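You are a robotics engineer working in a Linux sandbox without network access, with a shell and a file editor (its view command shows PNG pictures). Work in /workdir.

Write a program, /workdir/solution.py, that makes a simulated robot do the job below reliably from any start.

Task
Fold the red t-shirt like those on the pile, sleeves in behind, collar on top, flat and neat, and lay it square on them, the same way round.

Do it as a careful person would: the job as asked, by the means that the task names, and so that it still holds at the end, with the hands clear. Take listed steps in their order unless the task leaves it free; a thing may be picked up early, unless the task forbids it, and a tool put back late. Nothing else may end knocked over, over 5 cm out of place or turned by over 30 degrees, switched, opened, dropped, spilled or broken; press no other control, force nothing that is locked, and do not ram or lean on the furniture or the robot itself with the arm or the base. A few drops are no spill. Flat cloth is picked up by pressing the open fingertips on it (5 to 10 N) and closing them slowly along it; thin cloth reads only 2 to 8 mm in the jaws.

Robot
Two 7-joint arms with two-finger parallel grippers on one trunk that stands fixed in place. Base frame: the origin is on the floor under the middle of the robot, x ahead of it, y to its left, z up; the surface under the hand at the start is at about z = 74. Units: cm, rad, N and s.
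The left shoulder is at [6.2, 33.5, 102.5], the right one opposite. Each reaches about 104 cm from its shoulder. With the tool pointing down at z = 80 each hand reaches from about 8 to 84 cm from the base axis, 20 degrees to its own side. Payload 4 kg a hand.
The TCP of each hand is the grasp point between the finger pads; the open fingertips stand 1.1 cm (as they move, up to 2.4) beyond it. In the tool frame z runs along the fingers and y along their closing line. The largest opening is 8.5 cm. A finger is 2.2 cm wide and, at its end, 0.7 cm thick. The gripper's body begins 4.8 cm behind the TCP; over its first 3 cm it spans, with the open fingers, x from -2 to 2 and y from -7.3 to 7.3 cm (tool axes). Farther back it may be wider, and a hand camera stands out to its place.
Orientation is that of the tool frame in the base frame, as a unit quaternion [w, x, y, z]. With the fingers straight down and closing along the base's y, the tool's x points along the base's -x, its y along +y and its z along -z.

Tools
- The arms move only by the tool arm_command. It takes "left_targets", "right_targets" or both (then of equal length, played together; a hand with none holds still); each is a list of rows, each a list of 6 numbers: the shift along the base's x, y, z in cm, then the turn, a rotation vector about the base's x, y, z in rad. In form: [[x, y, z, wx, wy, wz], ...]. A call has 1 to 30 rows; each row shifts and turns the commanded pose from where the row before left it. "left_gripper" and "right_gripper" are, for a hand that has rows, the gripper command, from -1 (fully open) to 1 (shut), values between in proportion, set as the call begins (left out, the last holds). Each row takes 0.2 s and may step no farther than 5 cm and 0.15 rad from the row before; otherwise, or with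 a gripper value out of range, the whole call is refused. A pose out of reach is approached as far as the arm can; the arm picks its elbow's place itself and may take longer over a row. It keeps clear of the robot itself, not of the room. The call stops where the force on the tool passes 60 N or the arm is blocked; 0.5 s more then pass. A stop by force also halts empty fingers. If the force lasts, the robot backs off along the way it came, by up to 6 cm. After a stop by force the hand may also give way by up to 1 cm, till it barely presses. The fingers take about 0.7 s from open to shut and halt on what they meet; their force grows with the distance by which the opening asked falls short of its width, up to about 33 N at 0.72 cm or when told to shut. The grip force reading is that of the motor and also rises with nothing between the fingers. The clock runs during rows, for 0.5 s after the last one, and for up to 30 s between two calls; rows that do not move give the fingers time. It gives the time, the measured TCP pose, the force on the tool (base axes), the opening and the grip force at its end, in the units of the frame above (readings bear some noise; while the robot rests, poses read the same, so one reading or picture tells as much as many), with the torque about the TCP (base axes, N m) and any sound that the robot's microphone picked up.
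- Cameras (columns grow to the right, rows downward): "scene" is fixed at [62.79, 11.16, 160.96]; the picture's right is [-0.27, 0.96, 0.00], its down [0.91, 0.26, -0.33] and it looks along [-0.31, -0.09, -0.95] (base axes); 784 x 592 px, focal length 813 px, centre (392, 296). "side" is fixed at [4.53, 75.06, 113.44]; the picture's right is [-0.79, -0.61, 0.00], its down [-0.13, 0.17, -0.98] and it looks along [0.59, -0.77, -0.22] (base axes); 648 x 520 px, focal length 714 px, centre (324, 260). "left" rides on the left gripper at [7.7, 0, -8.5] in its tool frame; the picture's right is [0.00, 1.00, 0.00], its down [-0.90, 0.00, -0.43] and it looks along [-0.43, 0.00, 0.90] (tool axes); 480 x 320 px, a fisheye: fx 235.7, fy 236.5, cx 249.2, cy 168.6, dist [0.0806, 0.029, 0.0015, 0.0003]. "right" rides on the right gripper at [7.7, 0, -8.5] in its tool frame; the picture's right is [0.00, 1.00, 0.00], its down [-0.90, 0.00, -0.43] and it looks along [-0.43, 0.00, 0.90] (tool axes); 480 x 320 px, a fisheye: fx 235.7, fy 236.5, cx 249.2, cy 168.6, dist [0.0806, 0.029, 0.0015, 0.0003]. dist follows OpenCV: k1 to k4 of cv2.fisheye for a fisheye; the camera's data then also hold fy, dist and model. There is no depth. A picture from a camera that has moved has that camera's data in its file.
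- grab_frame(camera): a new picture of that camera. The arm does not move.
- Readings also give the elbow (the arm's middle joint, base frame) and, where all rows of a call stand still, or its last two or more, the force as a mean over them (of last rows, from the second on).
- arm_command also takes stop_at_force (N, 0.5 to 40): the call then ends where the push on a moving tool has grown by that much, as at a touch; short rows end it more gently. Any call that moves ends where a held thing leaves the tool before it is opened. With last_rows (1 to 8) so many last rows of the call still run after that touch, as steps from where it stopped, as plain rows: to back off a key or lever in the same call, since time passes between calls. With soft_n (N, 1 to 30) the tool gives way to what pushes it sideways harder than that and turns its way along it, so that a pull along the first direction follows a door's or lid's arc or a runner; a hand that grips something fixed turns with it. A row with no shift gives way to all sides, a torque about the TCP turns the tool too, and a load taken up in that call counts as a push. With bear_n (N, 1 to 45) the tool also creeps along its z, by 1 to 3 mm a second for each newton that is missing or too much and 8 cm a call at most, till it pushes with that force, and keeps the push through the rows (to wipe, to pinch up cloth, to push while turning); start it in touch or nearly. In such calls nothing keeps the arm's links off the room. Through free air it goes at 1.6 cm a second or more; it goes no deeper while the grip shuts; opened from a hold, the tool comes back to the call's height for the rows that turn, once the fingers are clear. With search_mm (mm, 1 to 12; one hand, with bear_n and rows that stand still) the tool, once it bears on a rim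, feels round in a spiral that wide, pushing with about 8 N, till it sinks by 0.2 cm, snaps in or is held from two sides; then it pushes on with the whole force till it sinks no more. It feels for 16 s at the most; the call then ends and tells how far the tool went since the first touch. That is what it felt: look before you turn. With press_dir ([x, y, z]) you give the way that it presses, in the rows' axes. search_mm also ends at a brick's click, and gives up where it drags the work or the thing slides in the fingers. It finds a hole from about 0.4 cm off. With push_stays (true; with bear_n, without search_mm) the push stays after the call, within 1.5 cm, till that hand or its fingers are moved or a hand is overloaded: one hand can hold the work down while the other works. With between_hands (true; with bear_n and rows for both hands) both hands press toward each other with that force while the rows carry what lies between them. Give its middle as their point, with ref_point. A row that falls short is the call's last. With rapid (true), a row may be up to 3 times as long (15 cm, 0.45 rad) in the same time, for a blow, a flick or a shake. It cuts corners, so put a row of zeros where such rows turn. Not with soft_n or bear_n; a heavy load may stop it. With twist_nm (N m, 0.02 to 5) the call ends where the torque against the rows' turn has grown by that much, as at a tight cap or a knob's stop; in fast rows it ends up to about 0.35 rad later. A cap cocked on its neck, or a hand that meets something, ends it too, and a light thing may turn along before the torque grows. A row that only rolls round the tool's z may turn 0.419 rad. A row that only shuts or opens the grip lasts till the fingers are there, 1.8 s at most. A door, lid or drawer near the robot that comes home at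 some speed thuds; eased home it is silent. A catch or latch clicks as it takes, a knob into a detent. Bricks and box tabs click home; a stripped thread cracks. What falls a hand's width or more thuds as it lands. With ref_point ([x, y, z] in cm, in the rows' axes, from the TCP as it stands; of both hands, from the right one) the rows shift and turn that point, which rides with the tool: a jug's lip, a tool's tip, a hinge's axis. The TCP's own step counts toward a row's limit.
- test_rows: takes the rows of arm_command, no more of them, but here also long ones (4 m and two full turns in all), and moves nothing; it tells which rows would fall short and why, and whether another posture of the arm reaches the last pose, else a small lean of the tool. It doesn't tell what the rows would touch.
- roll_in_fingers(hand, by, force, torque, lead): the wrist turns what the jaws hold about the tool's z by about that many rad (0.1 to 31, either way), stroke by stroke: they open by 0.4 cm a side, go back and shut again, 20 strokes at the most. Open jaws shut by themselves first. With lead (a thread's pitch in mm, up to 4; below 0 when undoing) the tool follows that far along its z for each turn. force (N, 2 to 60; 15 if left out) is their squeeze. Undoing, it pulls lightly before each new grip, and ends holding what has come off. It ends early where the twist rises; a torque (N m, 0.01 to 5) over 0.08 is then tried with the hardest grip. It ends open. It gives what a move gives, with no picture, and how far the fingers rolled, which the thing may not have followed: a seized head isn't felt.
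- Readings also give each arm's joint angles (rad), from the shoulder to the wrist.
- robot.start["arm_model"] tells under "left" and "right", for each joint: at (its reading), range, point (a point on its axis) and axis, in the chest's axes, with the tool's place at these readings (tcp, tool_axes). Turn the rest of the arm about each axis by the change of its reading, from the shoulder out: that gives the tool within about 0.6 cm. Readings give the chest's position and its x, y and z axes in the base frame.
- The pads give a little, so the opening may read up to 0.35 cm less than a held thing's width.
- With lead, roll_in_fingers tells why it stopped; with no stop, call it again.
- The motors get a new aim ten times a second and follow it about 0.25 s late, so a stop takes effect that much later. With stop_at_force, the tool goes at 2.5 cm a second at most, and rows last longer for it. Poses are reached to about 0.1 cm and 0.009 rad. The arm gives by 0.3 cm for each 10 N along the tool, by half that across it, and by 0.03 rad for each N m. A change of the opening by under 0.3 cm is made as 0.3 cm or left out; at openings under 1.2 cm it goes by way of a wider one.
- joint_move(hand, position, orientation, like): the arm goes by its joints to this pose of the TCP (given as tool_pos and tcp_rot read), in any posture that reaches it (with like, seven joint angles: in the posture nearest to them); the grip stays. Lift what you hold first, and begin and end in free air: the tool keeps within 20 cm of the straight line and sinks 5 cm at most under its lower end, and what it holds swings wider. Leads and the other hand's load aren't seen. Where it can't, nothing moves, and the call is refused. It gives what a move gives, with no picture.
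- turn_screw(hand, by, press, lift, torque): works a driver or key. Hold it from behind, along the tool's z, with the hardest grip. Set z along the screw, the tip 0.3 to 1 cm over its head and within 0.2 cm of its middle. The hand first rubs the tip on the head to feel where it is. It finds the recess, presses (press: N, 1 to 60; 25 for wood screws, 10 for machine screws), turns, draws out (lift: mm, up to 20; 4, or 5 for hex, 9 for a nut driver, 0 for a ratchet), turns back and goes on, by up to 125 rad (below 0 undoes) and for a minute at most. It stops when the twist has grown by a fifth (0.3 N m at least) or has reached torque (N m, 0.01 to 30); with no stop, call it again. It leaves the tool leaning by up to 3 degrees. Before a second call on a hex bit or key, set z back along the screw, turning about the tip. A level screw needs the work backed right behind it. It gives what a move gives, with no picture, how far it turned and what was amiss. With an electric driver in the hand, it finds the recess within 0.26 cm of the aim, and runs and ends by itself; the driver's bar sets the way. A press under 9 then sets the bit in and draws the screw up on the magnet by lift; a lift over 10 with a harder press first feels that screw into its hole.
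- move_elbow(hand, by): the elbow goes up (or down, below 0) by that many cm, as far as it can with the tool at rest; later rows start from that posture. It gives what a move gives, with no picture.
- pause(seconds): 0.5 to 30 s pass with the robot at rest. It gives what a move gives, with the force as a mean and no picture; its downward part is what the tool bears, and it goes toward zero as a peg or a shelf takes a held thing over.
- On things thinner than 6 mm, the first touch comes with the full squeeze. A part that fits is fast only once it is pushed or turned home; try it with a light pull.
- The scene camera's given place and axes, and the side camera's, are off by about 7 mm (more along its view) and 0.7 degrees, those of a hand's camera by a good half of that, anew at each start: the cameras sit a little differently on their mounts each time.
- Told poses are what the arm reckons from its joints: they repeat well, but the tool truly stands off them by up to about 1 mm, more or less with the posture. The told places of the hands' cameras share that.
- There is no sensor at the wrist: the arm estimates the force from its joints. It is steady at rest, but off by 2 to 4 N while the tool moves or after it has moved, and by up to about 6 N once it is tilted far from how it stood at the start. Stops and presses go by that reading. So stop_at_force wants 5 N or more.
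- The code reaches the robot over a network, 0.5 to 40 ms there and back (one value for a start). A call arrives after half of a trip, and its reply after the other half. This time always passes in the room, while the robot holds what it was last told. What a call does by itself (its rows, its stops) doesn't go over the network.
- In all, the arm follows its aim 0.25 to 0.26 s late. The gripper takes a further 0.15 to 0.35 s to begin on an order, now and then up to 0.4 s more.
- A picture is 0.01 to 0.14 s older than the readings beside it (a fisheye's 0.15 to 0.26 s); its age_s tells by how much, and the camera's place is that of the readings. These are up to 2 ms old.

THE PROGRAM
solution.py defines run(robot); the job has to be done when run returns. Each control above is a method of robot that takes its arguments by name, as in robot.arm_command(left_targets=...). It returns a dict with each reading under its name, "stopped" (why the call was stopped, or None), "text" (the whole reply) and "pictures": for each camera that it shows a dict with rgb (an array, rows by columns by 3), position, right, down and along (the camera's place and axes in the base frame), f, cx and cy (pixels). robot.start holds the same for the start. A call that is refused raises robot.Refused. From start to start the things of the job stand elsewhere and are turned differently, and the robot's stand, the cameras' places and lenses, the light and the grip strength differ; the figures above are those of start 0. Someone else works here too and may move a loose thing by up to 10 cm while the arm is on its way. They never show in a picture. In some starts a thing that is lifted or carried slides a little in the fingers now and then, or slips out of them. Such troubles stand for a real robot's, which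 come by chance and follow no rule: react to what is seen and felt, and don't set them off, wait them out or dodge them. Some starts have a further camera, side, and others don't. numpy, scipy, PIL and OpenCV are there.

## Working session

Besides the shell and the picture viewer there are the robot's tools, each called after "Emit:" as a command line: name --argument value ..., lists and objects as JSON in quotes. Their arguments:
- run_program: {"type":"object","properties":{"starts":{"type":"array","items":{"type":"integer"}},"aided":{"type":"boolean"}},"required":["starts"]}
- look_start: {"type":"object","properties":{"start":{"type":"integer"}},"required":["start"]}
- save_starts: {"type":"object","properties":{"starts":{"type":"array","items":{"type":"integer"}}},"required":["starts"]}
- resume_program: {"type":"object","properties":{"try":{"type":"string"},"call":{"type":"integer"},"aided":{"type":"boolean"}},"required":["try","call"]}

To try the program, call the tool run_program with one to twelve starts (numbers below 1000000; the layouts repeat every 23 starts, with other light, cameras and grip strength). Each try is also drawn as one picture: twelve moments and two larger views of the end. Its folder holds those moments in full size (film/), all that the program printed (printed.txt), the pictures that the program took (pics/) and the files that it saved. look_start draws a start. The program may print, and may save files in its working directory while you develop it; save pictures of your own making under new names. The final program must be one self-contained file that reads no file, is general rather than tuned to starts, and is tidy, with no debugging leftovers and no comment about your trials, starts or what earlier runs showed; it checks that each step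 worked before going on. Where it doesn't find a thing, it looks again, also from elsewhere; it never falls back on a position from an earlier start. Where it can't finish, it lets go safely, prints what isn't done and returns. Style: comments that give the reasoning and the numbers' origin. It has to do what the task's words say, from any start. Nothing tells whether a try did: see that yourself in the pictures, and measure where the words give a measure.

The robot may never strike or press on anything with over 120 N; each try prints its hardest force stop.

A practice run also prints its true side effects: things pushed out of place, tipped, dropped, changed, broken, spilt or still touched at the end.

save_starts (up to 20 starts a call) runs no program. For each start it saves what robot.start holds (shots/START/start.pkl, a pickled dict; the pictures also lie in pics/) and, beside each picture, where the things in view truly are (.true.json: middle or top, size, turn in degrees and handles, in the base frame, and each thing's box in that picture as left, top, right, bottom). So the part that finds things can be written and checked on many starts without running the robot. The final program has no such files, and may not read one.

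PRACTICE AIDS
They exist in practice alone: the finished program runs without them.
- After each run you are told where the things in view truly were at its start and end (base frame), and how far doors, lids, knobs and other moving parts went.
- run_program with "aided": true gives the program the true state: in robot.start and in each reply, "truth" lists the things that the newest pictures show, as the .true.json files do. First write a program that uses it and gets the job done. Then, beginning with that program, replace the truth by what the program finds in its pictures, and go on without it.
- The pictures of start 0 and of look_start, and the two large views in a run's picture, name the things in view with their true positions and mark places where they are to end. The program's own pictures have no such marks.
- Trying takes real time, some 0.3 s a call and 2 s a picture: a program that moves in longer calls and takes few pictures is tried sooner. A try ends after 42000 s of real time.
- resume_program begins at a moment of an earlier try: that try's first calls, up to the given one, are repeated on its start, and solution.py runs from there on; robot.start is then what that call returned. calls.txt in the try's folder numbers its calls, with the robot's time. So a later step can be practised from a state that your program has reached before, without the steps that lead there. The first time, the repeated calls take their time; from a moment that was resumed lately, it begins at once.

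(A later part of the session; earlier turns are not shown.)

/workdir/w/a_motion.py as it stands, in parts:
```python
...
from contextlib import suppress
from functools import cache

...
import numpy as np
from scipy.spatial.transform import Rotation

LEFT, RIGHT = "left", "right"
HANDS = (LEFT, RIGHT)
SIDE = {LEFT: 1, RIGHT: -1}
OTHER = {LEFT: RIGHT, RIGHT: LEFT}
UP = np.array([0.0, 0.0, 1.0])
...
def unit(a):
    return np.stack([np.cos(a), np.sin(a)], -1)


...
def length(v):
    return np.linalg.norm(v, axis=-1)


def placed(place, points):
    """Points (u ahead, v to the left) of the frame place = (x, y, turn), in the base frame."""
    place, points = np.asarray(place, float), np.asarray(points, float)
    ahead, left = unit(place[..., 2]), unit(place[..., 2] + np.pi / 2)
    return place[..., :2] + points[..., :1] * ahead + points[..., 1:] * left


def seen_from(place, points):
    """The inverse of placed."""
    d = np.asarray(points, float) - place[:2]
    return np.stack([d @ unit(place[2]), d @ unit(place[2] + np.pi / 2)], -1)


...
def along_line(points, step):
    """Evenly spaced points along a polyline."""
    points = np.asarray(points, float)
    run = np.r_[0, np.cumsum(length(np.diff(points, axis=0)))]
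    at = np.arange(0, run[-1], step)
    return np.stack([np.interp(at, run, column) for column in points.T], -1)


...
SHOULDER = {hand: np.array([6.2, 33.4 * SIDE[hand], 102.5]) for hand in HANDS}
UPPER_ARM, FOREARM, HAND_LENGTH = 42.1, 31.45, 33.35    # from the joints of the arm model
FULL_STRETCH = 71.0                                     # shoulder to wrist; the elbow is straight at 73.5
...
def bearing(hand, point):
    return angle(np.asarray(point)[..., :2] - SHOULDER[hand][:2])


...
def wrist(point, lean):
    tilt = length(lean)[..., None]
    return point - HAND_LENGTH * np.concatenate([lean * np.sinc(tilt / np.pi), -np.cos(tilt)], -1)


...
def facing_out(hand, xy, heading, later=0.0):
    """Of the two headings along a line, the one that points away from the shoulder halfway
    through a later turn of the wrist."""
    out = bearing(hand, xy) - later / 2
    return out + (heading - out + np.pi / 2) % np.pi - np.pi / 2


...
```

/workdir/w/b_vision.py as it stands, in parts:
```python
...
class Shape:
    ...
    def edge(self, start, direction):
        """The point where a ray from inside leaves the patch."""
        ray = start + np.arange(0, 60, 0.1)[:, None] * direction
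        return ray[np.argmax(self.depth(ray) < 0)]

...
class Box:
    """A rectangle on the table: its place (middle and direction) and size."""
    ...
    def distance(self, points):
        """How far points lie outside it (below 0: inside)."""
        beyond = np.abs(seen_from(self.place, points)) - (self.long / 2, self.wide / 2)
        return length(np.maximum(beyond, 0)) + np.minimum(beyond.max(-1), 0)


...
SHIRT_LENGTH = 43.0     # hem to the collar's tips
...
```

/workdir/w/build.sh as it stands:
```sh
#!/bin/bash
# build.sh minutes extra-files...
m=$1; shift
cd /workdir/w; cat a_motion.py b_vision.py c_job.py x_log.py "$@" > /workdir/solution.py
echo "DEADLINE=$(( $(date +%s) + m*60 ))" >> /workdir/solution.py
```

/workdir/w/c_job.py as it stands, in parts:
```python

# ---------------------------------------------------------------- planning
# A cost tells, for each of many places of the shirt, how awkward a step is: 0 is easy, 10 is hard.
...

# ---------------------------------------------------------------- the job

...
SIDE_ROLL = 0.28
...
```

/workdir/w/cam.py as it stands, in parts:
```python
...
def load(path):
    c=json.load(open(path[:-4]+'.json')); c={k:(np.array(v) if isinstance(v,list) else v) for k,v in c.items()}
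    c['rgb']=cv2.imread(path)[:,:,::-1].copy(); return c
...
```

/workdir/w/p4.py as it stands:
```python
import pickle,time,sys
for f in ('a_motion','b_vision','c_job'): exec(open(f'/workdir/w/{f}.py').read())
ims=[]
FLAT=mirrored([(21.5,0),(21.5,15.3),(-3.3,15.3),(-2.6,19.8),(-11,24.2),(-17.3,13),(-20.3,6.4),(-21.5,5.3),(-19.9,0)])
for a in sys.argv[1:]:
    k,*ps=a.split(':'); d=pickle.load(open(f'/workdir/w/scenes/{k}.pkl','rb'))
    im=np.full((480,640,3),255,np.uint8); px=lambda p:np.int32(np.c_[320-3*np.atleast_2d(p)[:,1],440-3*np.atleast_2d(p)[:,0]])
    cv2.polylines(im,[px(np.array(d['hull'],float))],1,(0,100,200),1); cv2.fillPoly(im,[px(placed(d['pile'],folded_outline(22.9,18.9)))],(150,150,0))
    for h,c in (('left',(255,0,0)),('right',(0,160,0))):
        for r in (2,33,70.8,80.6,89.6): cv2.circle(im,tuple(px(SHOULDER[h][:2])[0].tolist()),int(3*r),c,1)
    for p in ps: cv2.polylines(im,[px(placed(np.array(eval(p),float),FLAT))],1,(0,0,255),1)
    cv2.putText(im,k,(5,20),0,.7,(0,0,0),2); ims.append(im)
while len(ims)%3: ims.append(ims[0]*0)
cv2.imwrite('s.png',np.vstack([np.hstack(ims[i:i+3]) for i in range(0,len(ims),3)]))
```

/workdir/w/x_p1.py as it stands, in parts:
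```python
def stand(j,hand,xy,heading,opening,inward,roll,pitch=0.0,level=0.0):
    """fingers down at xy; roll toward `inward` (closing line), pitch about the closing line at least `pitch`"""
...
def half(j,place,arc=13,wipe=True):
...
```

```bash
cd /workdir; for n in 49 58; do grep -o "real=[0-9]*" runs/019_start$n/log.txt | cut -d= -f2 | paste -sd+ | bc; grep "^##" runs/019_start$n/log.txt; done; grep "^##" runs/017_start26/log.txt; cat runs/019_start49/log.txt | sed -n '/## lay_by_hem/,$p' | cut -c1-230 | grep -v TRUTH | head -90
```

```text
## survey t 0.0 real 0
## draw_out t 51.1 real 241
## lay_by_corners t 72.0 real 1906
## lay_by_corners t 91.0 real 2551
## lay_by_hem t 103.2 real 2932
## take_side t 194.4 real 6069
## take_side t 222.8 real 6556
## take_side t 249.9 real 7055
## fold_in_half t 274.5 real 7370
## lay_on_pile t 310.7 real 7872
## check_result t 335.9 real 8482
## put_down t 352.9 real 8526
## survey t 0.0 real 0
## draw_out t 53.4 real 244
## lay_by_corners t 80.5 real 2120
## lay_by_corners t 100.5 real 2661
## lay_by_hem t 113.8 real 3060
## take_side t 206.4 real 6303
## take_side t 227.8 real 6583
## take_side t 252.3 real 7031
## fold_in_half t 274.3 real 7359
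## lay_on_pile t 309.5 real 7840
## check_result t 333.8 real 8433
## put_down t 349.6 real 8473
## survey t 0.0 real 0
## draw_out t 55.2 real 220
## lay_by_corners t 85.9 real 1701
## lay_by_corners t 108.3 real 2548
## lay_by_hem t 120.8 real 3002
## spread_sleeves t 159.3 real 3859
## fold_side t 174.6 real 4105
## fold_side t 194.8 real 4504
## fold_in_half t 211.1 real 4770
## lay_on_pile t 245.2 real 5360
## check_result t 266.4 real 5911
## put_down t 277.8 real 5948
## lay_by_hem t 103.2 real 2932
place [58.0, 8.0, 0.5] cost 0.02 0.0 0.59
pinch left [65.86, 25.42] 1.73 right [70.23, -1.6] 1.73
  t=128.7 dt=25.5 rows=11 real=69  L [65.98,25.29,86.18] F[2.5,-1.8,0.0] w=3.24 g=0.1 J[0.1,0.9,-0.1,1.1,0.1,1.1,-0.3] E[38,31,130] R [70.04,-1.72,86.16] F[-2.2,0.9,2.0] w=3.2 g=0.1 J[0.4,1.1,-0.3,0.7,0.3,1.3,-0.4] E[41,-20,122]
  t=130.1 dt=1.4 rows=4 real=23  L [65.95,25.24,76.5] F[-1.1,-2.8,7.0] w=3.24 g=1.1 J[0.1,1.0,-0.1,1.2,0.1,0.9,-0.4] E[41,31,126] R [70.26,-1.51,76.6] F[-0.9,1.0,5.2] w=3.2 g=0.8 J[0.4,1.3,-0.3,0.6,0.3,1.3,-0.4] E[44,-19,115]
  t=135.6 dt=5.5 rows=1 real=221  L [66.04,25.03,76.58] F[2.4,-4.4,5.3] w=0.48 g=6.9 J[0.1,1.0,-0.1,1.2,0.1,0.9,-0.4] E[41,31,126] R [70.31,-1.34,76.7] F[-1.7,2.4,5.2] w=0.44 g=4.0 J[0.4,1.3,-0.3,0.6,0.3,1.3,-0.4] E[43,-19,115]
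   got (0.48, 6.9, 0.0) (0.44, 4.0, 0.04)
  t=142.8 dt=7.2 rows=30 real=589  L [65.9,27.75,79.91] F[1.1,-2.0,-1.6] w=0.44 g=5.5 J[0.1,0.9,-0.1,1.2,0.1,1.0,-0.6] E[40,31,128] R [78.14,3.47,79.64] F[-0.7,5.0,0.7] w=0.28 g=37.6 J[0.4,1.2,-0.4,0.7,0.4,0.9,-0.2] E[43,-20,118]
  t=173.6 dt=30.8 rows=1 real=1555  L [68.99,29.42,77.7] F[0.4,-0.7,0.3] w=0.44 g=5.3 J[0.0,1.0,-0.0,1.1,0.0,1.0,-0.6] E[42,32,124] R [81.09,5.04,78.0] F[-1.5,3.4,-0.2] w=0.28 g=38.2 J[0.4,1.2,-0.3,0.7,0.5,0.7,-0.2] E[43,-19,116]
  t=177.0 dt=3.4 rows=4 real=74  L [69.01,29.5,89.43] F[-1.3,-0.1,2.1] w=3.76 g=0.1 J[0.0,0.9,-0.0,0.9,0.0,1.3,-0.6] E[39,32,129] R [80.99,5.01,89.85] F[0.7,2.6,0.4] w=3.68 g=0.1 J[0.4,1.1,-0.4,0.7,0.5,0.8,-0.2] E[41,-21,122]
  t=180.8 dt=3.8 rows=14 real=13  L [44.06,14.83,114.3] F[1.5,-1.5,-3.0] w=3.76 g=0.0 J[0.2,0.2,-0.3,1.3,0.1,1.6,-0.1] E[15,32,144] R [49.16,-45.4,98.41] F[-1.8,4.3,0.0] w=3.68 g=0.1 J[-0.6,0.4,-0.4,1.6,0.2,1.2,0.1] E[20,-42,141]
  t=183.7 dt=2.9 rows=5 real=8  L [57.46,8.23,114.33] F[-0.6,-0.9,-2.1] w=3.76 g=0.0 J[0.3,0.5,-0.3,1.0,0.2,1.5,-0.1] E[24,28,140] R [49.18,-45.4,98.39] F[-2.4,3.1,-1.5] w=3.68 g=0.1 J[-0.6,0.4,-0.4,1.6,0.2,1.2,0.1] E[20,-42,141]
  t=188.1 dt=4.4 rows=10 real=12  L [49.22,45.35,98.41] F[0.9,-2.4,-1.5] w=3.76 g=0.0 J[-0.4,0.4,-0.1,1.6,0.1,1.2,0.2] E[21,39,141] R [35.95,-6.33,88.29] F[0.0,2.5,0.4] w=3.68 g=0.1 J[0.3,0.4,-0.6,2.1,0.4,0.5,-0.4] E[21,-30,142]
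   = front 3.21
  t=192.1 dt=4.0 rows=10 real=11  L [44.15,15.19,114.42] F[1.6,-0.1,-0.9] w=3.76 g=0.1 J[0.1,0.2,-0.4,1.3,0.1,1.6,-0.1] E[15,32,144] R [49.2,-45.39,98.4] F[0.4,1.8,-1.1] w=3.68 g=0.0 J[-0.6,0.4,-0.4,1.6,0.2,1.2,0.1] E[20,-43,141]
  t=194.4 dt=2.3 rows=5 real=7  L [57.74,8.61,114.34] F[-0.2,-1.8,-0.9] w=3.76 g=0.1 J[0.3,0.5,-0.4,1.0,0.2,1.5,-0.1] E[25,29,140] R [49.2,-45.38,98.41] F[-0.5,2.7,-0.2] w=3.68 g=0.0 J[-0.6,0.4,-0.4,1.6,0.2,1.2,0.1] E[20,-43,141]
## take_side t 194.4 real 6069
choice (1, 11, 'right', 0) 0.47
pinch right [41.91, 21.64] 4.93 left [68.14, 30.25] 5.23
  t=199.5 dt=5.1 rows=14 real=15  L [68.05,30.47,86.28] F[0.1,-2.6,-0.8] w=3.16 g=0.0 J[-0.1,0.9,-0.1,1.1,0.0,1.1,-0.6] E[38,35,129] R [41.92,21.76,86.3] F[-1.2,1.9,-1.1] w=3.16 g=0.1 J[0.9,1.1,-0.4,0.7,0.4,1.5,-0.9] E[30,-4,123]
  t=201.8 dt=2.3 rows=4 real=25  L [68.11,30.43,76.45] F[-1.0,-1.5,2.8] w=3.16 g=0.1 J[-0.0,1.0,-0.1,1.2,0.0,0.9,-0.6] E[41,35,125] R [41.98,21.89,76.59] F[-2.0,2.3,5.9] w=3.2 g=0.4 J[0.9,1.2,-0.4,0.8,0.5,1.3,-1.0] E[31,-3,118]
  t=207.6 dt=5.8 rows=1 real=186  L [68.18,30.37,76.57] F[1.4,-1.0,1.3] w=0.32 g=37.6 J[-0.0,1.0,-0.1,1.2,0.0,0.9,-0.6] E[41,35,125] R [42.08,21.85,76.76] F[-0.4,1.5,6.3] w=0.36 g=11.3 J[0.9,1.2,-0.4,0.8,0.5,1.3,-1.0] E[31,-3,119]
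   got (0.36, 11.3, 0.08) (0.32, 37.6, 0.08)
  t=211.1 dt=3.5 rows=5 real=110  L [62.67,39.9,77.88] F[0.5,-1.0,-1.4] w=0.32 g=38.2 J[-0.2,0.9,-0.1,1.4,0.1,0.8,-0.4] E[37,41,129] R [36.29,30.98,77.96] F[-1.9,3.0,-2.6] w=0.32 g=10.9 J[1.0,1.2,-0.4,0.7,0.5,1.2,-1.1] E[26,0,118]
  t=214.2 dt=3.1 rows=1 real=59  L [62.56,39.9,77.87] F[0.9,-1.5,-2.1] w=3.0 g=0.1 J[-0.2,0.9,-0.1,1.4,0.1,0.8,-0.4] E[38,41,129] R [36.29,30.98,77.95] F[-2.1,3.0,-2.7] w=3.04 g=0.1 J[1.0,1.2,-0.4,0.7,0.5,1.2,-1.1] E[26,0,118]
  t=216.2 dt=2.0 rows=5 real=36  L [61.6,41.66,89.02] F[1.1,-0.1,-1.9] w=3.0 g=0.1 J[-0.3,0.7,-0.2,1.3,0.0,1.1,-0.4] E[32,41,134] R [35.79,32.69,88.93] F[-1.5,2.7,-0.6] w=3.04 g=0.0 J[1.0,1.0,-0.4,0.7,0.5,1.2,-1.1] E[25,-2,124]
  t=220.8 dt=4.6 rows=18 real=12  L [42.87,22.86,114.42] F[1.9,0.2,-0.6] w=3.0 g=0.1 J[-0.1,0.2,-0.4,1.3,0.1,1.7,-0.0] E[15,34,144] R [49.18,-45.48,98.45] F[-0.8,2.1,-1.8] w=3.04 g=0.0 J[-0.6,0.4,-0.4,1.6,0.2,1.2,0.1] E[20,-43,141
  t=222.8 dt=2.0 rows=4 real=5  L [52.34,18.01,114.4] F[1.0,0.0,-2.3] w=3.0 g=0.0 J[0.0,0.3,-0.4,1.3,0.1,1.4,-0.1] E[17,34,143] R [49.17,-45.45,98.46] F[-1.2,1.7,-1.3] w=3.04 g=0.1 J[-0.6,0.4,-0.4,1.6,0.2,1.2,0.1] E[20,-43,141]
## take_side t 222.8 real 6556
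choice (-1, 11, 'right', 0) 0.77
pinch right [58.31, -3.75] 2.41 left [77.13, 15.58] 2.11
  t=227.9 dt=5.1 rows=9 real=9  L [77.13,15.52,86.56] F[2.1,-0.7,-2.1] w=3.32 g=0.0 J[0.3,1.1,-0.1,0.7,0.3,1.2,-1.0] E[41,22,123] R [58.45,-4.12,86.29] F[-2.2,1.8,0.0] w=3.04 g=0.0 J[0.2,0.9,-0.6,1.1,0.4,1.2,0.1] E[39,-26,128]
  t=230.2 dt=2.3 rows=4 real=14  L [77.29,15.43,76.63] F[2.6,-3.3,-0.3] w=3.32 g=0.1 J[0.3,1.3,-0.1,0.5,0.3,1.3,-1.0] E[44,21,114] R [58.46,-4.1,76.52] F[-1.3,1.9,5.4] w=3.04 g=0.1 J[0.2,1.1,-0.5,1.2,0.5,1.0,0.1] E[42,-26,123]
  t=232.6 dt=2.4 rows=1 real=61  L [77.32,15.45,76.69] F[1.4,-2.6,2.5] w=0.28 g=38.5 J[0.3,1.3,-0.1,0.5,0.3,1.3,-1.0] E[45,21,115] R [58.43,-3.96,76.6] F[0.0,2.0,3.0] w=0.24 g=38.1 J[0.2,1.1,-0.5,1.2,0.5,1.0,0.1] E[42,-26,123]
   got (0.24, 38.1, 0.08) (0.28, 38.5, 0.23)
  t=235.1 dt=2.5 rows=5 real=98  L [82.18,6.22,78.33] F[1.0,-0.9,-0.3] w=0.28 g=38.1 J[0.4,1.2,-0.0,0.7,0.4,0.9,-1.2] E[42,17,117] R [64.11,-13.4,78.02] F[-1.0,2.8,0.1] w=0.24 g=37.6 J[0.1,1.1,-0.5,1.1,0.5,1.1,0.3] E[43,-31,123]
  t=239.3 dt=4.2 rows=12 real=111  L [77.72,14.29,77.9] F[0.7,-0.5,-0.3] w=0.28 g=37.3 J[0.2,1.2,-0.2,0.7,0.2,1.1,-0.9] E[44,26,118] R [51.19,7.24,77.76] F[-1.9,1.5,-0.6] w=0.24 g=37.6 J[0.6,1.0,-0.4,1.2,0.4,1.0,-0.7] E[36,-15,125
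  t=241.8 dt=2.5 rows=1 real=78  L [77.72,14.27,77.91] F[0.8,-1.1,-0.7] w=3.0 g=0.0 J[0.2,1.2,-0.2,0.7,0.2,1.1,-0.9] E[44,26,118] R [51.19,7.21,77.76] F[-2.1,1.7,-1.0] w=3.04 g=0.1 J[0.6,1.0,-0.4,1.2,0.4,1.0,-0.7] E[36,-15,125]
  t=243.7 dt=1.9 rows=5 real=43  L [76.27,16.62,88.93] F[0.5,-0.1,0.1] w=3.0 g=0.1 J[0.2,1.0,-0.2,0.7,0.2,1.2,-0.9] E[42,28,124] R [50.52,9.97,88.76] F[0.3,2.2,-0.5] w=3.04 g=0.0 J[0.6,0.9,-0.4,1.0,0.3,1.3,-0.7] E[33,-15,129]
  t=247.1 dt=3.4 rows=13 real=9  L [44.56,15.68,114.4] F[1.1,-2.3,-1.5] w=3.0 g=0.1 J[0.0,0.3,-0.6,1.3,0.1,1.6,-0.1] E[16,33,143] R [49.23,-45.5,98.47] F[-0.1,3.8,-0.1] w=3.04 g=0.1 J[-0.5,0.4,-0.4,1.6,0.2,1.2,0.1] E[20,-42,141]
  t=249.9 dt=2.8 rows=5 real=9  L [58.2,9.36,114.33] F[-0.4,-1.1,-1.6] w=3.0 g=0.1 J[0.2,0.5,-0.5,1.0,0.3,1.5,-0.2] E[26,30,139] R [49.18,-45.48,98.45] F[-0.7,2.6,-0.1] w=3.04 g=0.0 J[-0.5,0.4,-0.4,1.6,0.2,1.2,0.1] E[20,-42,141]
## take_side t 249.9 real 7055
choice (1, 0, 'right', 0) 1.2
pinch right [43.18, 24.34] 4.91 left [69.53, 31.13] 5.21
  t=255.8 dt=5.9 rows=15 real=17  L [69.56,31.28,86.4] F[-0.4,-1.3,0.2] w=3.28 g=0.0 J[-0.1,0.9,-0.3,1.0,0.2,1.2,-0.6] E[39,38,128] R [43.21,24.19,86.52] F[-0.9,3.1,0.4] w=3.04 g=0.0 J[0.9,1.1,-0.4,0.7,0.4,1.3,-1.0] E[29,-5,123]
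  t=259.1 dt=3.3 rows=4 real=35  L [69.62,31.28,76.45] F[0.9,-1.2,0.8] w=3.28 g=0.0 J[-0.1,1.0,-0.3,1.1,0.2,1.0,-0.6] E[42,38,124] R [43.16,24.41,76.54] F[1.2,1.1,2.1] w=3.04 g=0.0 J[0.9,1.3,-0.3,0.6,0.4,1.4,-0.9] E[30,-1,115]
  t=260.7 dt=1.6 rows=1 real=41  L [69.69,31.16,76.54] F[0.0,-1.9,2.3] w=0.32 g=38.0 J[-0.1,1.0,-0.3,1.1,0.2,1.0,-0.6] E[42,38,124] R [43.18,24.42,76.63] F[0.4,2.0,2.5] w=0.28 g=38.1 J[0.9,1.3,-0.3,0.6,0.4,1.4,-0.9] E[30,-1,115]
   got (0.28, 38.1, 0.08) (0.32, 38.0, 0.08)
  t=263.6 dt=2.9 rows=10 real=90  L [73.56,24.03,77.85] F[0.8,-1.9,0.4] w=0.32 g=38.0 J[0.1,1.2,-0.2,0.7,0.2,1.2,-0.7] E[45,31,119] R [53.56,4.38,78.56] F[0.0,2.9,-0.8] w=0.28 g=38.2 J[0.4,1.0,-0.5,1.2,0.5,1.1,-0.2] E[39,-18,125]
  t=265.8 dt=2.2 rows=1 real=39  L [73.51,24.11,77.85] F[0.5,-1.5,0.0] w=3.0 g=0.0 J[0.1,1.2,-0.2,0.8,0.2,1.2,-0.7] E[45,31,119] R [53.59,4.41,78.54] F[-0.1,3.2,-0.4] w=3.0 g=0.1 J[0.4,1.0,-0.5,1.2,0.5,1.1,-0.2] E[39,-19,125]
  t=268.3 dt=2.5 rows=5 real=35  L [74.63,21.62,88.77] F[2.2,-0.7,-0.7] w=3.0 g=0.0 J[0.1,1.0,-0.2,0.7,0.2,1.3,-0.7] E[42,30,124] R [55.59,2.46,89.49] F[-0.8,2.2,-0.4] w=3.0 g=0.1 J[0.4,0.9,-0.5,1.1,0.4,1.3,-0.1] E[37,-21,129]
  t=272.1 dt=3.8 rows=11 real=10  L [45.5,15.69,114.45] F[1.2,0.1,-0.2] w=3.0 g=0.1 J[0.0,0.3,-0.5,1.3,0.1,1.6,-0.1] E[17,33,143] R [49.2,-45.52,98.52] F[-1.4,3.2,0.2] w=3.0 g=0.1 J[-0.6,0.4,-0.4,1.6,0.2,1.2,0.1] E[20,-43,141]
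  t=274.5 dt=2.4 rows=5 real=6  L [59.2,9.59,114.41] F[-0.2,0.1,-0.5] w=3.0 g=0.1 J[0.2,0.5,-0.5,0.9,0.3,1.5,-0.2] E[27,30,139] R [49.25,-45.42,98.52] F[-1.4,2.5,-0.3] w=3.0 g=0.1 J[-0.6,0.4,-0.4,1.6,0.2,1.2,0.1] E[20,-43,141]
## fold_in_half t 274.5 real 7370
pinch left [38.8, 6.21] 6.81 right [45.3, -5.86] 6.81
  t=279.2 dt=4.7 rows=9 real=11  L [38.81,6.28,86.27] F[1.3,0.1,0.3] w=3.8 g=0.1 J[0.2,0.5,-0.6,2.1,0.5,0.5,-0.1] E[24,29,140] R [45.25,-6.14,86.46] F[-0.9,0.7,-2.1] w=3.8 g=0.1 J[0.3,0.6,-0.3,1.7,-0.1,0.8,-1.5] E[29,-27,138]
  t=281.5 dt=2.3 rows=4 real=27  L [38.8,6.2,76.65] F[-0.5,0.9,8.2] w=3.84 g=1.2 J[0.5,0.7,-0.2,2.1,0.7,0.2,-0.2] E[29,22,136] R [45.29,-6.13,76.69] F[-1.4,1.0,4.0] w=3.8 g=0.6 J[0.3,0.8,-0.3,1.8,-0.0,0.5,-1.5] E[34,-25,133]
  t=283.2 dt=1.7 rows=1 real=62  L [39.04,6.21,76.86] F[2.1,-0.6,8.2] w=0.24 g=37.5 J[0.5,0.7,-0.2,2.1,0.6,0.2,-0.2] E[29,22,136] R [45.42,-6.01,76.87] F[-0.6,1.3,7.1] w=0.28 g=37.9 J[0.3,0.8,-0.3,1.8,-0.0,0.5,-1.5] E[34,-25,133]
   got (0.24, 37.5, 0.2) (0.28, 37.9, 0.21)
  t=288.6 dt=5.4 rows=14 real=209  L [74.85,26.72,79.09] F[1.0,-0.5,-0.3] w=0.24 g=37.7 J[-0.2,1.2,-0.7,0.9,0.5,1.1,0.8] E[44,42,119] R [80.64,14.03,79.13] F[-2.9,3.4,0.7] w=0.28 g=37.0 J[0.4,1.3,-0.2,0.7,-0.1,0.5,-1.4] E[43,-17,1
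  t=291.0 dt=2.4 rows=1 real=57  L [74.86,26.72,79.11] F[1.0,-0.2,-0.5] w=3.04 g=0.1 J[-0.2,1.2,-0.7,0.9,0.5,1.1,0.8] E[44,42,119] R [80.65,14.05,79.07] F[-2.2,5.4,0.3] w=2.96 g=0.0 J[0.4,1.3,-0.2,0.7,-0.1,0.5,-1.4] E[43,-17,115]
  t=292.9 dt=1.9 rows=5 real=38  L [76.59,27.7,90.03] F[0.8,-0.7,-1.3] w=3.04 g=0.0 J[-0.2,1.1,-0.7,0.7,0.5,1.3,0.8] E[42,41,122] R [82.18,15.0,89.88] F[-1.8,5.0,0.6] w=3.0 g=0.1 J[0.4,1.2,-0.3,0.7,-0.0,0.5,-1.5] E[41,-18,120]
  t=297.5 dt=4.6 rows=19 real=11  L [49.39,45.35,98.51] F[1.5,-2.4,-1.4] w=3.04 g=0.1 J[-0.6,0.4,-0.6,1.6,0.2,1.2,0.1] E[20,44,140] R [46.22,-41.38,105.52] F[-2.4,3.3,1.6] w=3.0 g=0.0 J[-1.1,0.5,-1.3,1.5,0.4,1.4,1.3] E[15,-52,139]
  t=299.3 dt=1.8 rows=3 real=4  L [49.41,45.35,98.5] F[2.2,-2.4,-0.9] w=3.04 g=0.1 J[-0.6,0.4,-0.6,1.6,0.2,1.2,0.1] E[20,44,140] R [46.84,-36.02,105.46] F[-2.7,3.2,-0.9] w=3.0 g=0.0 J[-1.0,0.5,-1.3,1.5,0.3,1.4,1.2] E[16,-52,139]
  t=304.7 dt=5.4 rows=21 real=12  L [49.42,45.34,98.5] F[2.0,-2.0,-1.4] w=3.04 g=0.0 J[-0.6,0.4,-0.6,1.6,0.2,1.2,0.1] E[20,44,140] R [44.82,-20.26,105.57] F[-1.8,0.9,-1.0] w=3.0 g=0.2 J[-0.0,0.3,-0.6,1.5,0.3,1.4,-1.9] E[19,-34,143
  t=306.9 dt=2.2 rows=3 real=4  L [49.42,45.34,98.5] F[2.1,-2.0,-1.4] w=3.04 g=0.1 J[-0.6,0.4,-0.6,1.6,0.2,1.2,0.1] E[20,44,140] R [46.03,-25.47,105.48] F[-0.5,4.2,0.1] w=3.0 g=0.0 J[-0.0,0.3,-0.5,1.5,0.4,1.4,-1.9] E[18,-34,143]
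pile [47.32, -30.53, -0.01] 21.7 17.85 misfit 0.15 sure 2.05 err [-0.18, 0.17] 1.23
  t=310.7 dt=3.8 rows=11 real=9  L [62.75,18.32,114.49] F[1.3,-0.3,-1.3] w=3.04 g=0.0 J[0.0,0.6,-0.6,0.7,0.4,1.7,-0.2] E[31,33,137] R [49.24,-45.57,98.56] F[-1.5,1.1,-0.8] w=3.0 g=0.1 J[-0.8,0.5,-0.7,1.6,0.4,1.2,-0.0] E[19,-47,140
## lay_on_pile t 310.7 real 7872
pinch left [71.22, 25.34] 5.28 right [78.74, 13.53] 2.14
  t=316.4 dt=5.7 rows=14 real=13  L [71.1,25.8,86.46] F[1.5,-0.5,-0.6] w=4.64 g=0.1 J[-0.2,0.9,-0.5,1.1,0.2,1.0,-0.7] E[39,41,128] R [78.53,12.24,86.75] F[-1.6,2.8,-0.8] w=4.6 g=0.0 J[0.2,1.2,-0.8,0.7,0.5,0.7,-0.0] E[45,-25,116]
  t=318.7 dt=2.3 rows=4 real=18  L [71.11,25.71,76.8] F[-0.8,-0.8,4.5] w=4.64 g=0.4 J[-0.2,1.0,-0.4,1.2,0.2,0.8,-0.7] E[41,41,124] R [78.64,12.36,77.07] F[-1.2,3.0,3.2] w=4.56 g=0.0 J[0.3,1.4,-0.8,0.6,0.5,0.8,0.0] E[46,-22,110]
  t=321.0 dt=2.3 rows=5 real=98  L [72.08,24.43,76.94] F[0.5,-0.8,8.6] w=0.72 g=27.8 J[-0.2,1.1,-0.4,1.2,0.2,0.8,-0.7] E[42,40,123] R [78.01,13.56,77.3] F[-1.2,2.1,7.2] w=0.48 g=37.5 J[0.3,1.4,-0.8,0.6,0.5,0.7,0.0] E[46,-22,110]
   got (0.72, 27.8, 0.28) (0.48, 37.5, 0.61)
  t=323.3 dt=2.3 rows=7 real=87  L [64.9,20.18,98.04] F[3.7,-2.6,-2.3] w=0.68 g=26.5 J[-0.0,0.6,-0.4,1.4,0.2,0.9,-0.9] E[28,35,138] R [71.29,8.66,97.69] F[-2.4,6.3,-1.9] w=0.44 g=37.6 J[0.0,0.9,-0.8,1.2,0.5,0.5,-0.2] E[39,-32,128]
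  t=327.9 dt=4.6 rows=15 real=152  L [39.28,-24.52,98.03] F[-0.1,-3.3,-1.5] w=0.68 g=25.9 J[0.8,0.7,-0.4,1.2,0.4,1.0,-1.3] E[25,13,134] R [39.88,-38.0,98.02] F[-1.1,4.4,-0.2] w=0.44 g=38.6 J[-1.4,0.5,-1.3,1.9,0.2,1.1,0.0] E[9,-54,
  t=331.0 dt=3.1 rows=7 real=72  L [50.68,-24.24,82.14] F[-0.3,-1.8,-0.6] w=0.68 g=26.1 J[0.7,1.0,-0.4,1.1,0.4,0.8,-1.2] E[33,10,125] R [50.4,-37.56,82.12] F[-0.3,3.8,2.0] w=0.44 g=37.7 J[-0.9,0.7,-0.7,2.2,0.5,0.0,-0.1] E[22,-56,1
  t=334.1 dt=3.1 rows=1 real=57  L [50.8,-24.05,82.0] F[0.3,-1.7,-0.6] w=2.96 g=0.1 J[0.7,1.0,-0.4,1.1,0.5,0.8,-1.2] E[33,10,125] R [50.32,-37.46,81.98] F[-0.9,4.1,1.5] w=3.04 g=0.1 J[-0.9,0.7,-0.7,2.2,0.5,0.0,-0.1] E[22,-56,134]
  t=335.9 dt=1.8 rows=5 real=29  L [50.68,-21.98,93.06] F[2.3,-3.7,-2.4] w=2.96 g=0.1 J[0.7,0.9,-0.5,1.0,0.4,1.0,-1.1] E[31,14,130] R [50.37,-39.47,93.08] F[-1.6,4.3,1.2] w=3.04 g=0.0 J[-1.3,0.6,-1.2,2.1,0.4,0.4,-0.0] E[12,-56,137
## check_result t 335.9 real 8482
move_elbow right 339.9 None [50.38, -39.45, 93.06] [16.81, -40.01, 142.5] [-0.532, 0.312, -0.084, 2.094, -0.866, 0.595, 1.148]
  t=343.8 dt=3.9 rows=15 real=7  L [49.39,45.29,98.56] F[1.0,-1.2,-1.3] w=2.96 g=0.0 J[-0.6,0.4,-0.5,1.6,0.2,1.2,0.1] E[20,44,140] R [46.26,-41.46,110.55] F[-1.9,2.4,0.8] w=3.04 g=0.0 J[-0.4,0.3,-0.1,1.4,-0.1,1.5,1.8] E[15,-38,143
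  t=345.6 dt=1.8 rows=3 real=4  L [49.4,45.25,98.56] F[0.2,-1.5,-0.5] w=2.96 g=0.2 J[-0.6,0.4,-0.5,1.6,0.2,1.2,0.1] E[20,44,140] R [46.78,-35.98,110.52] F[-1.4,1.1,0.7] w=3.04 g=0.1 J[-0.4,0.2,-0.2,1.4,-0.2,1.5,1.7] E[15,-37,143]
  t=350.9 dt=5.3 rows=21 real=10  L [49.42,45.26,98.56] F[0.4,-1.6,0.4] w=2.96 g=0.1 J[-0.6,0.4,-0.5,1.6,0.2,1.2,0.1] E[20,44,140] R [44.74,-20.26,110.56] F[-0.8,1.9,0.1] w=3.04 g=0.0 J[0.4,0.2,0.0,1.4,0.1,1.5,-1.7] E[15,-30,143]
  t=352.9 dt=2.0 rows=3 real=3  L [49.43,45.24,98.55] F[0.1,-1.2,-0.2] w=2.96 g=0.1 J[-0.6,0.4,-0.5,1.6,0.2,1.2,0.1] E[20,44,140] R [46.09,-25.54,110.58] F[-2.0,2.6,0.4] w=3.04 g=0.1 J[0.4,0.2,0.0,1.4,0.2,1.5,-1.7] E[15,-30,144]
{"red": {"name": "red t-shirt", "centre": [46.7, -30.8, 79.5], "corners": [[36.7, -22.4, 79.9], [37.7, -40.0, 78.6], [58.0, -38.9, 78.3], [57.6, -21.9, 78.3]], "top_z": 81.9, "own_corners": [[53.7, -26.9, 79.0], [53.6, -31.1, 78.8
## put_down t 352.9 real 8526
  t=356.2 dt=3.3 rows=4 real=5  L [49.47,45.27,110.59] F[-0.2,-1.6,-2.4] w=3.68 g=0.1 J[-0.6,0.4,-0.6,1.2,0.2,1.6,0.1] E[18,43,142] R [46.08,-25.54,122.51] F[0.3,2.9,-0.9] w=3.76 g=0.1 J[0.4,0.3,0.1,1.0,0.2,1.9,-1.6] E[16,-30,143]
  t=359.0 dt=2.8 rows=10 real=7  L [49.48,45.23,98.51] F[2.0,0.0,-1.0] w=3.68 g=0.1 J[-0.6,0.4,-0.5,1.6,0.2,1.2,0.1] E[20,44,141] R [49.29,-45.65,98.58] F[-1.5,3.2,0.1] w=3.76 g=0.0 J[-0.3,0.4,-0.0,1.6,0.0,1.2,0.3] E[21,-38,142]
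END real 8538bash: bc: command not found
bash: bc: command not found
```

```bash
cd /workdir/w; for f in a_motion b_vision c_job; do cp $f.py old6_$f.py; done
python3 - <<'E'
s=open('c_job.py').read()
a=s.index('# ---------------------------------------------------------------- planning'); b=s.index('# ---------------------------------------------------------------- the job')
open('c_job.py','w').write('\n\n'+s[b:])
E
cat > c_plan.py <<'E'


# ---------------------------------------------------------------- planning
# A cost tells, for each of many places of the shirt, how awkward a step is: 0 is easy, 10 is hard.
# The shirt's place is its middle, directed from the collar to the hem.

TABLE_Z = 74.0          # as the task gives it; good enough for planning, and felt before any pinch
HALF = SHIRT_LENGTH / 2
CUFF_SLANT = 0.3        # the sleeves' ends face this far from square, toward the hem
# The hem's corner is best pinched by its side edge. A slanting pinch reaches farther, but the hand
# has to turn by twice the slant in the fold, which twists the corner: {slant: cost}.
HEM_SLANTS = {0: 0, 0.4: 4, 0.8: 16}
# The shirt is taken by its sides three times, and drawn that way: {distance: cost} for each time.
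# A sleeve is tucked under by up to 5 cm, and unrolls as the shirt moves off it by twice that.
UNROLL = {0: 20, 8: 6, 11: 0.3, 13: 0, 15: 0.3, 18: 0.7, 21: 1.2}
DRAWS = (UNROLL, UNROLL, {0: 0, 3: 1, 6: 1.3, 9: 1.6, 12: 1.9})
# Before it is folded in half it may be pulled nearer by its shoulders: {distance: cost}.
PULLS = {0: 0, 4: 0.6, 8: 0.9, 12: 1.2, 16: 1.5, 20: 1.8}

GRID_START, GRID_STEP, GRID_SIZE = np.array([30, -60, -1.5]), np.array([3, 3, 0.1]), (20, 43, 31)
GRID = GRID_START + GRID_STEP * np.indices(GRID_SIZE).reshape(3, -1).T


def tabled(costs):
    """A function that looks up costs given on GRID. They are blurred a little, since cloth lands
    about 1 cm and 0.04 rad off its aim."""
    table = ndimage.gaussian_filter(costs.reshape(GRID_SIZE), 0.4)
    return lambda places: ndimage.map_coordinates(table, ((places - GRID_START) / GRID_STEP).T, order=1, cval=1e4)


def shifted(places, u, v):
    return np.c_[placed(places, (u, v)), places[:, 2]]


def posture(hand, xy, height=0.0, inward=None, roll=0.0):
    """The cost of having the fingertips at the points xy, and points along the arm there.
    A hand that pinches along the direction `inward` may lean for reach only square to it."""
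    tip = np.c_[xy, np.full(len(xy), TABLE_Z + height + 2.5)]
    way = unit(bearing(hand, xy) if inward is None else facing_out(hand, xy, inward + np.pi / 2))
    aside = 0 if inward is None else roll * unit(inward)
    # The least lean that brings the wrist within reach, by the law of cosines.
    span = np.c_[xy - HAND_LENGTH * aside, tip[:, 2]] - SHOULDER[hand]
    out, down = (span[:, :2] * way).sum(1), -span[:, 2]
    cosine = (length(span) ** 2 + HAND_LENGTH ** 2 - FULL_STRETCH ** 2) / (2 * HAND_LENGTH * np.hypot(out, down))
    tilt = np.clip(np.arctan2(out, down) - np.arccos(np.clip(cosine, -1, 1)), 0, 1.3 if height else 1.0)
    joint = wrist(tip, tilt[:, None] * way + aside)
    reach = length(joint - SHOULDER[hand])
    # The arm keeps its elbow up, in the upright plane through shoulder and wrist.
    arm = (joint - SHOULDER[hand]) / reach[:, None]
    above = UP - arm * arm[:, 2:]
    bend = np.arccos(np.minimum((reach ** 2 + UPPER_ARM ** 2 - FOREARM ** 2) / (2 * reach * UPPER_ARM), 1))[:, None]
    elbow = SHOULDER[hand] + UPPER_ARM * (np.cos(bend) * arm + np.sin(bend) * above / length(above)[:, None])
    limb = np.concatenate([np.linspace(tip, joint, 5)[1:], np.linspace(joint, elbow, 5)[1:]])
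    # Pinches are sure up to a lean of 0.3 rad; held cloth minds a lean less.
    cost = (np.maximum(tilt - (0.6 if height else 0.3), 0) / 0.25) ** 2
    return cost + 3 * np.maximum(reach - FULL_STRETCH, 0) ** 2 + (np.maximum(34 - reach, 0) / 4) ** 2, np.float32(limb)


def strain(postures):
    """The cost of {hand: posture}. The arms are up to 15 cm thick, and must not cross."""
    (left_cost, left), (right_cost, right) = postures[LEFT], postures[RIGHT]
    gap = np.sqrt(np.min([np.einsum("ijk,ijk->ij", right - point, right - point).min(0) for point in left], 0))
    crossed = np.all([bearing(hand, right[3]) > bearing(hand, left[3]) for hand in HANDS], 0)
    return left_cost + right_cost + (np.maximum(15 - gap, 0) / 1.5) ** 2 + 100 * crossed


def strain_at(points):
    """The cost of pinching at {hand: point}."""
    return strain({hand: posture(hand, point[None]) for hand, point in points.items()})[0]


def shared_out(points):
    """Gives one of two points to each hand."""
    return min((dict(zip(HANDS, order)) for order in (points, points[::-1])), key=strain_at)


def side_by_side(places, u, v, height=0.0, inward=None, roll=0.0):
    """The cost of the hands at (u, v) and (u, -v); `inward` is the left one's, from the axis."""
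    return strain({hand: posture(hand, placed(places, (u, side * v)), height,
                                 None if inward is None else places[:, 2] + side * inward, roll)
                   for hand, side in SIDE.items()})


def pinching_side(places, side, at_cuff, slant):
    """The cost of pinching one side's cuff and hem corner."""
    inward = places[:, 2] - side * np.pi / 2
    cuff, corner = placed(places, (-7, side * 21)), placed(places, (19.1 + 1.3 * slant, side * (14.7 - 1.3 * slant)))
    return strain({at_cuff: posture(at_cuff, cuff, 0, inward - side * CUFF_SLANT),
                   OTHER[at_cuff]: posture(OTHER[at_cuff], corner, 0, inward - side * slant)})


def holding_side(places, at_cuff, cuff, corner):
    """The cost of holding a cuff and a hem corner so far to the left of the axis."""
    return strain({at_cuff: posture(at_cuff, placed(places, (-7, cuff)), 2),
                   OTHER[at_cuff]: posture(OTHER[at_cuff], placed(places, (19.5, corner)), 2)})


def least(costs):
    return np.min(list(costs.values()), 0)


def cheapest(costs):
    return min(costs, key=lambda choice: costs[choice][0])


def mirrored(half):
    return half + [(u, -v) for u, v in half[::-1]]


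class Planner:
    """Chooses where on the table to work, so that the later steps are in reach too."""

    def __init__(self, table, pile):
        self.table, self.pile = table, pile
        self.after_pull, self.after_draw = cache(self.after_pull), cache(self.after_draw)

    def crowding(self, places, points, overhang=0):
        """The cost of having cloth at these points: it should lie 4 cm from the pile and the
        table's edge, and 11 cm (a hand with its camera) from the edges where walls may stand."""

        def to_edges(spots):
            own = seen_from(self.table.place, spots)
            return np.hstack([(self.table.long / 2, self.table.wide / 2) - sign * own for sign in (1, -1)])

        facing_robot, cost = np.argmin(to_edges(np.zeros(2))), 0
        for point in points:
            spot = placed(places, point)
            edges = to_edges(spot)
            room = np.minimum(edges[:, facing_robot] + overhang, self.pile.distance(spot) - 1)
            cost = cost + (np.maximum(4 - room, 0) / 2.5) ** 2 + 2 * np.maximum(-room, 0) ** 2
            cost = cost + (np.maximum(11 - np.delete(edges, facing_robot, 1).min(1), 0) / 2.5) ** 2
        return cost

    def best_place(self, cloth, steps):
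        """The cheapest place for the outline `cloth`; `steps` gives the costs of working there."""
        outline = along_line(cloth + cloth[:1], 7)
        cost = 0.3 * np.abs(GRID[:, 2]) + self.crowding(GRID, np.vstack([outline, outline[::3] / 2, [(0, 0)]]), 3)
        return GRID[np.argmin(tabled(cost + steps(GRID))(GRID))]

    def side_costs(self, places, taken):
        """The cost of all that is left to do, for each way of taking the next side: (side, draw,
        hand at the cuff, slant at the hem). `taken` lists the sides taken so far."""
        count, costs = len(taken), {}
        for side, hand in product([-taken[-1]] if taken else [1, -1], HANDS):
            pinches = {slant: pinching_side(places, side, hand, slant) + twist * (1 if count else 0.1)
                       for slant, twist in HEM_SLANTS.items()}
            for draw, price in DRAWS[count].items():
                later = price + self.after_draw((*taken, side), hand)(shifted(places, 0.7, side * draw))
                costs.update({(side, draw, hand, slant): later + (now if count or draw else 0) for slant, now in pinches.items()})
        return costs

    def after_draw(self, taken, hand):
        """The cost of all that follows the last of these draws, by the shirt's place."""
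        side = taken[-1]
        # What is in hand may pass the table's edge.
        cost = self.crowding(GRID, [(u, side * v) for u, v in ((HALF, 17), (8, 15), (-7, 20), (-16, 14))], 8)
        cost += holding_side(GRID, hand, side * 21, side * 14.7)
        if len(taken) > 1:
            cost += holding_side(GRID, hand, -side * 2, side * 5.5) + self.crowding(GRID, [(u, side * 8) for u in (-20, 0, 20)])
        return tabled(cost + least(self.side_costs(GRID, taken) if len(taken) < len(DRAWS) else self.half_costs(GRID)))

    def half_costs(self, places):
        """The cost of folding in half and lifting, for each pull."""
        now = side_by_side(places, -19, 7.5, 0, 0)
        return {pull: now + price + self.after_pull()(shifted(places, -pull, 0)) for pull, price in PULLS.items()}

    def after_pull(self):
        """The cost of all that follows the pull. The fingers go as far as 8 cm beyond the hem."""
        near = np.min([self.pile.distance(placed(GRID, (HALF + 8, v))) for v in (-9, 0, 9)], 0)
        return tabled(side_by_side(GRID, -19, 7.5, 2) + side_by_side(GRID, 24, 7.5, 2) + 3 * np.maximum(2 - near, 0) ** 2
                      + side_by_side(GRID, 19, 8, 0, -np.pi / 2, SIDE_ROLL) + self.crowding(GRID, mirrored([(HALF + 4, 10), (0, 9)]))
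                      + self.crowding(GRID, mirrored([(-20, 9), (-10, 9)]), 25))
E
sed -i 's/^from functools import cache$/from functools import cache\nfrom itertools import product/; s/^from scipy.spatial.transform import Rotation/from scipy import ndimage\nfrom scipy.spatial.transform import Rotation/' a_motion.py
sed -i 's/b_vision.py c_job.py/b_vision.py c_plan.py c_job.py/' build.sh
cat > p3.py <<'E'
import pickle,time,sys
for f in ('a_motion','b_vision','c_plan','c_job'): exec(open(f'/workdir/w/{f}.py').read())
exec(sys.argv[1])
for k in map(int,sys.argv[2:]):
    try: d=pickle.load(open(f'/workdir/w/scenes/{k}.pkl','rb'))
    except: d=dict(hull=np.array([(27,-73),(97,-73),(97,63),(27,63)]),pile=np.array([47.5,-30.7,-.03]))
    (cx,cy),(w,h),a=cv2.minAreaRect(np.float32(d['hull'])); table=Box(np.array([cx,cy,np.radians(a)]),w,h); pile=Box(d['pile'],21.7,18)
    P=Planner(table,pile); t0=time.time()
    c=mirrored([(HALF + 2, 16), (0, 17), (-10, 22), (-HALF - 4, 14)])
    f=lambda p: side_by_side(p, 20, 13.5, 1) + side_by_side(p, -28, 13.5, 44)
    p=P.best_place(c,lambda p: f(p)+least(P.side_costs(p,[])))[None]
    print(k,p[0].round(1),'room %.1f lay %.1f'%(P.crowding(p,along_line(c+c[:1],7),3)[0],f(p)[0]),end=' ')
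    taken=[]
    for i in range(3):
        fc=P.side_costs(p,taken); w=cheapest(fc); print(str(w).replace(' ',''),least(fc).round(1),'p%.1f'%pinching_side(p,w[0],w[2],w[3])[0],end=' '); taken.append(w[0]); p=shifted(p,.7,w[0]*w[1])
    h=P.half_costs(p); print('pull',cheapest(h),least(h).round(1),'%.0fs'%(time.time()-t0),flush=True)
import resource; print('MB',resource.getrusage(0).ru_maxrss//1024)
E
python3 p3.py "" 1 19 13 22 4 14 2 0
```

```text
1 [63.  27.   0.6] room 3.9 lay 6.4 (1,13,'right',0) [9.1] p1.7 (-1,15,'right',0) [7.] p0.0 (1,0,'right',0) [3.7] p1.6 pull 20 [2.] 7s
19 [63. 39. -1.] room 0.3 lay 6.2 (-1,15,'left',0.8) [40.2] p0.0 (1,11,'left',0.8) [28.8] p2.1 (-1,3,'left',0) [7.1] p0.0 pull 12 [4.3] 6s
13 [ 69.  -30.   -0.3] room 6.3 lay 14.0 (1,21,'left',0) [27.9] p2.3 (-1,21,'left',0) [15.2] p4.0 (1,0,'left',0) [7.6] p2.5 pull 16 [4.6] 6s
22 [69.   9.   0.7] room 0.2 lay 1.9 (1,15,'right',0) [3.5] p0.1 (-1,13,'right',0) [2.3] p0.1 (1,0,'right',0) [2.] p0.1 pull 16 [1.8] 6s
4 [63.  18.   0.7] room 0.9 lay 1.5 (1,13,'right',0) [2.3] p0.0 (-1,13,'right',0) [2.1] p0.0 (1,0,'right',0) [1.9] p0.0 pull 16 [1.7] 5s
14 [60.  24.   0.7] room 1.4 lay 2.2 (1,13,'right',0) [2.6] p0.0 (-1,13,'right',0) [2.4] p0.0 (1,0,'right',0) [1.8] p0.0 pull 16 [1.7] 4s
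2 [60.   0.   0.6] room 0.0 lay 0.0 (1,13,'right',0) [0.9] p0.0 (-1,13,'right',0) [0.8] p0.0 (1,0,'right',0) [0.7] p0.0 pull 4 [0.8] 4s
0 [54.  21.   0.8] room 0.3 lay 0.2 (1,13,'right',0) [1.5] p0.0 (-1,13,'right',0) [1.4] p0.0 (1,0,'right',0) [1.4] p0.0 pull 12 [1.3] 5s
MB 140
```

```bash
cd /workdir/w; python3 p3.py "" 3 5 6 7 8 9 10 11 12 15 16 17 18 20 21; python3 p3.py "HEM_SLANTS={0:0,.4:4}" 19;  python3 p3.py "HEM_SLANTS={0:0}" 19; python3 p4.py 1:63,27,.6:56.2,38.1,.6 13:69,-30,-.3:75.2,-10,-.3 19:63,39,-1 19:60,36,.7
```

```text
3 [57.  12.   0.7] room 0.0 lay 0.0 (1,13,'right',0) [1.1] p0.0 (-1,13,'right',0) [1.1] p0.0 (1,0,'right',0) [1.] p0.0 pull 8 [1.] 6s
5 [54.  18.   0.8] room 0.0 lay 0.0 (1,13,'right',0) [1.5] p0.0 (-1,13,'right',0) [1.3] p0.0 (1,0,'right',0) [1.3] p0.0 pull 12 [1.2] 6s
6 [54.  12.   0.7] room 0.0 lay 0.0 (1,13,'right',0) [0.8] p0.0 (-1,13,'right',0) [0.8] p0.0 (1,0,'right',0) [0.8] p0.0 pull 4 [0.9] 5s
7 [60.   3.   0.7] room 0.0 lay 0.0 (1,13,'right',0) [1.] p0.0 (-1,13,'right',0) [1.] p0.0 (1,0,'right',0) [1.] p0.0 pull 8 [1.] 4s
8 [54.  12.   0.7] room 0.1 lay 0.0 (1,13,'right',0) [0.8] p0.0 (-1,13,'right',0) [0.8] p0.0 (1,0,'right',0) [0.8] p0.0 pull 4 [0.9] 5s
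9 [63.   6.   0.7] room 0.5 lay 0.0 (1,13,'right',0) [1.8] p0.0 (-1,13,'right',0) [1.6] p0.0 (1,0,'right',0) [1.5] p0.0 pull 8 [1.5] 4s
10 [51.   0.   0.6] room 0.0 lay 0.0 (1,13,'right',0) [0.1] p0.0 (-1,13,'right',0) [0.1] p0.0 (1,0,'right',0) [0.] p0.0 pull 0 [0.] 5s
11 [54.   9.   0.6] room 0.2 lay 0.0 (1,13,'right',0) [0.6] p0.0 (-1,13,'right',0) [0.5] p0.0 (1,0,'right',0) [0.4] p0.0 pull 0 [0.4] 6s
12 [57.   3.  -0.6] room 0.0 lay 0.0 (-1,13,'left',0) [0.3] p0.0 (1,13,'left',0) [0.3] p0.0 (-1,0,'left',0) [0.2] p0.0 pull 0 [0.2] 6s
15 [54.  15.   0.7] room 0.1 lay 0.0 (1,13,'right',0) [1.] p0.0 (-1,13,'right',0) [1.] p0.0 (1,0,'right',0) [0.9] p0.0 pull 8 [1.] 5s
16 [51.   0.  -0.6] room 0.0 lay 0.0 (-1,13,'left',0) [0.1] p0.0 (1,13,'left',0) [0.1] p0.0 (-1,0,'left',0) [0.] p0.0 pull 0 [0.] 5s
17 [60.  12.   0.7] room 0.1 lay 0.1 (1,13,'right',0) [1.4] p0.0 (-1,13,'right',0) [1.3] p0.0 (1,0,'right',0) [1.3] p0.0 pull 12 [1.3] 7s
18 [60.   3.   0.7] room 0.1 lay 0.0 (1,13,'right',0) [1.1] p0.0 (-1,13,'right',0) [1.] p0.0 (1,0,'right',0) [1.] p0.0 pull 8 [1.] 7s
20 [63.   6.   0.7] room 0.4 lay 0.0 (1,13,'right',0) [1.6] p0.0 (-1,13,'right',0) [1.4] p0.0 (1,0,'right',0) [1.3] p0.0 pull 12 [1.3] 6s
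21 [51.   3.   0.6] room 0.0 lay 0.0 (1,13,'right',0) [0.1] p0.0 (-1,13,'right',0) [0.1] p0.0 (1,0,'right',0) [0.] p0.0 pull 0 [0.] 6s
MB 159
19 [66.  36.  -1.1] room 5.7 lay 5.8 (-1,18,'left',0) [44.5] p0.0 (1,11,'left',0.4) [27.3] p8.3 (-1,3,'left',0) [12.4] p0.0 pull 20 [8.2] 6s
MB 123
19 [60.  30.   0.7] room 33.3 lay 9.2 (1,13,'right',0) [15.5] p0.9 (-1,13,'right',0) [12.] p0.0 (1,0,'right',0) [4.5] p1.5 pull 20 [2.9] 4s
MB 116Traceback (most recent call last):
  File "/workdir/w/p4.py", line 4, in <module>
    FLAT=mirrored([(21.5,0),(21.5,15.3),(-3.3,15.3),(-2.6,19.8),(-11,24.2),(-17.3,13),(-20.3,6.4),(-21.5,5.3),(-19.9,0)])
         ^^^^^^^^
NameError: name 'mirrored' is not defined
```

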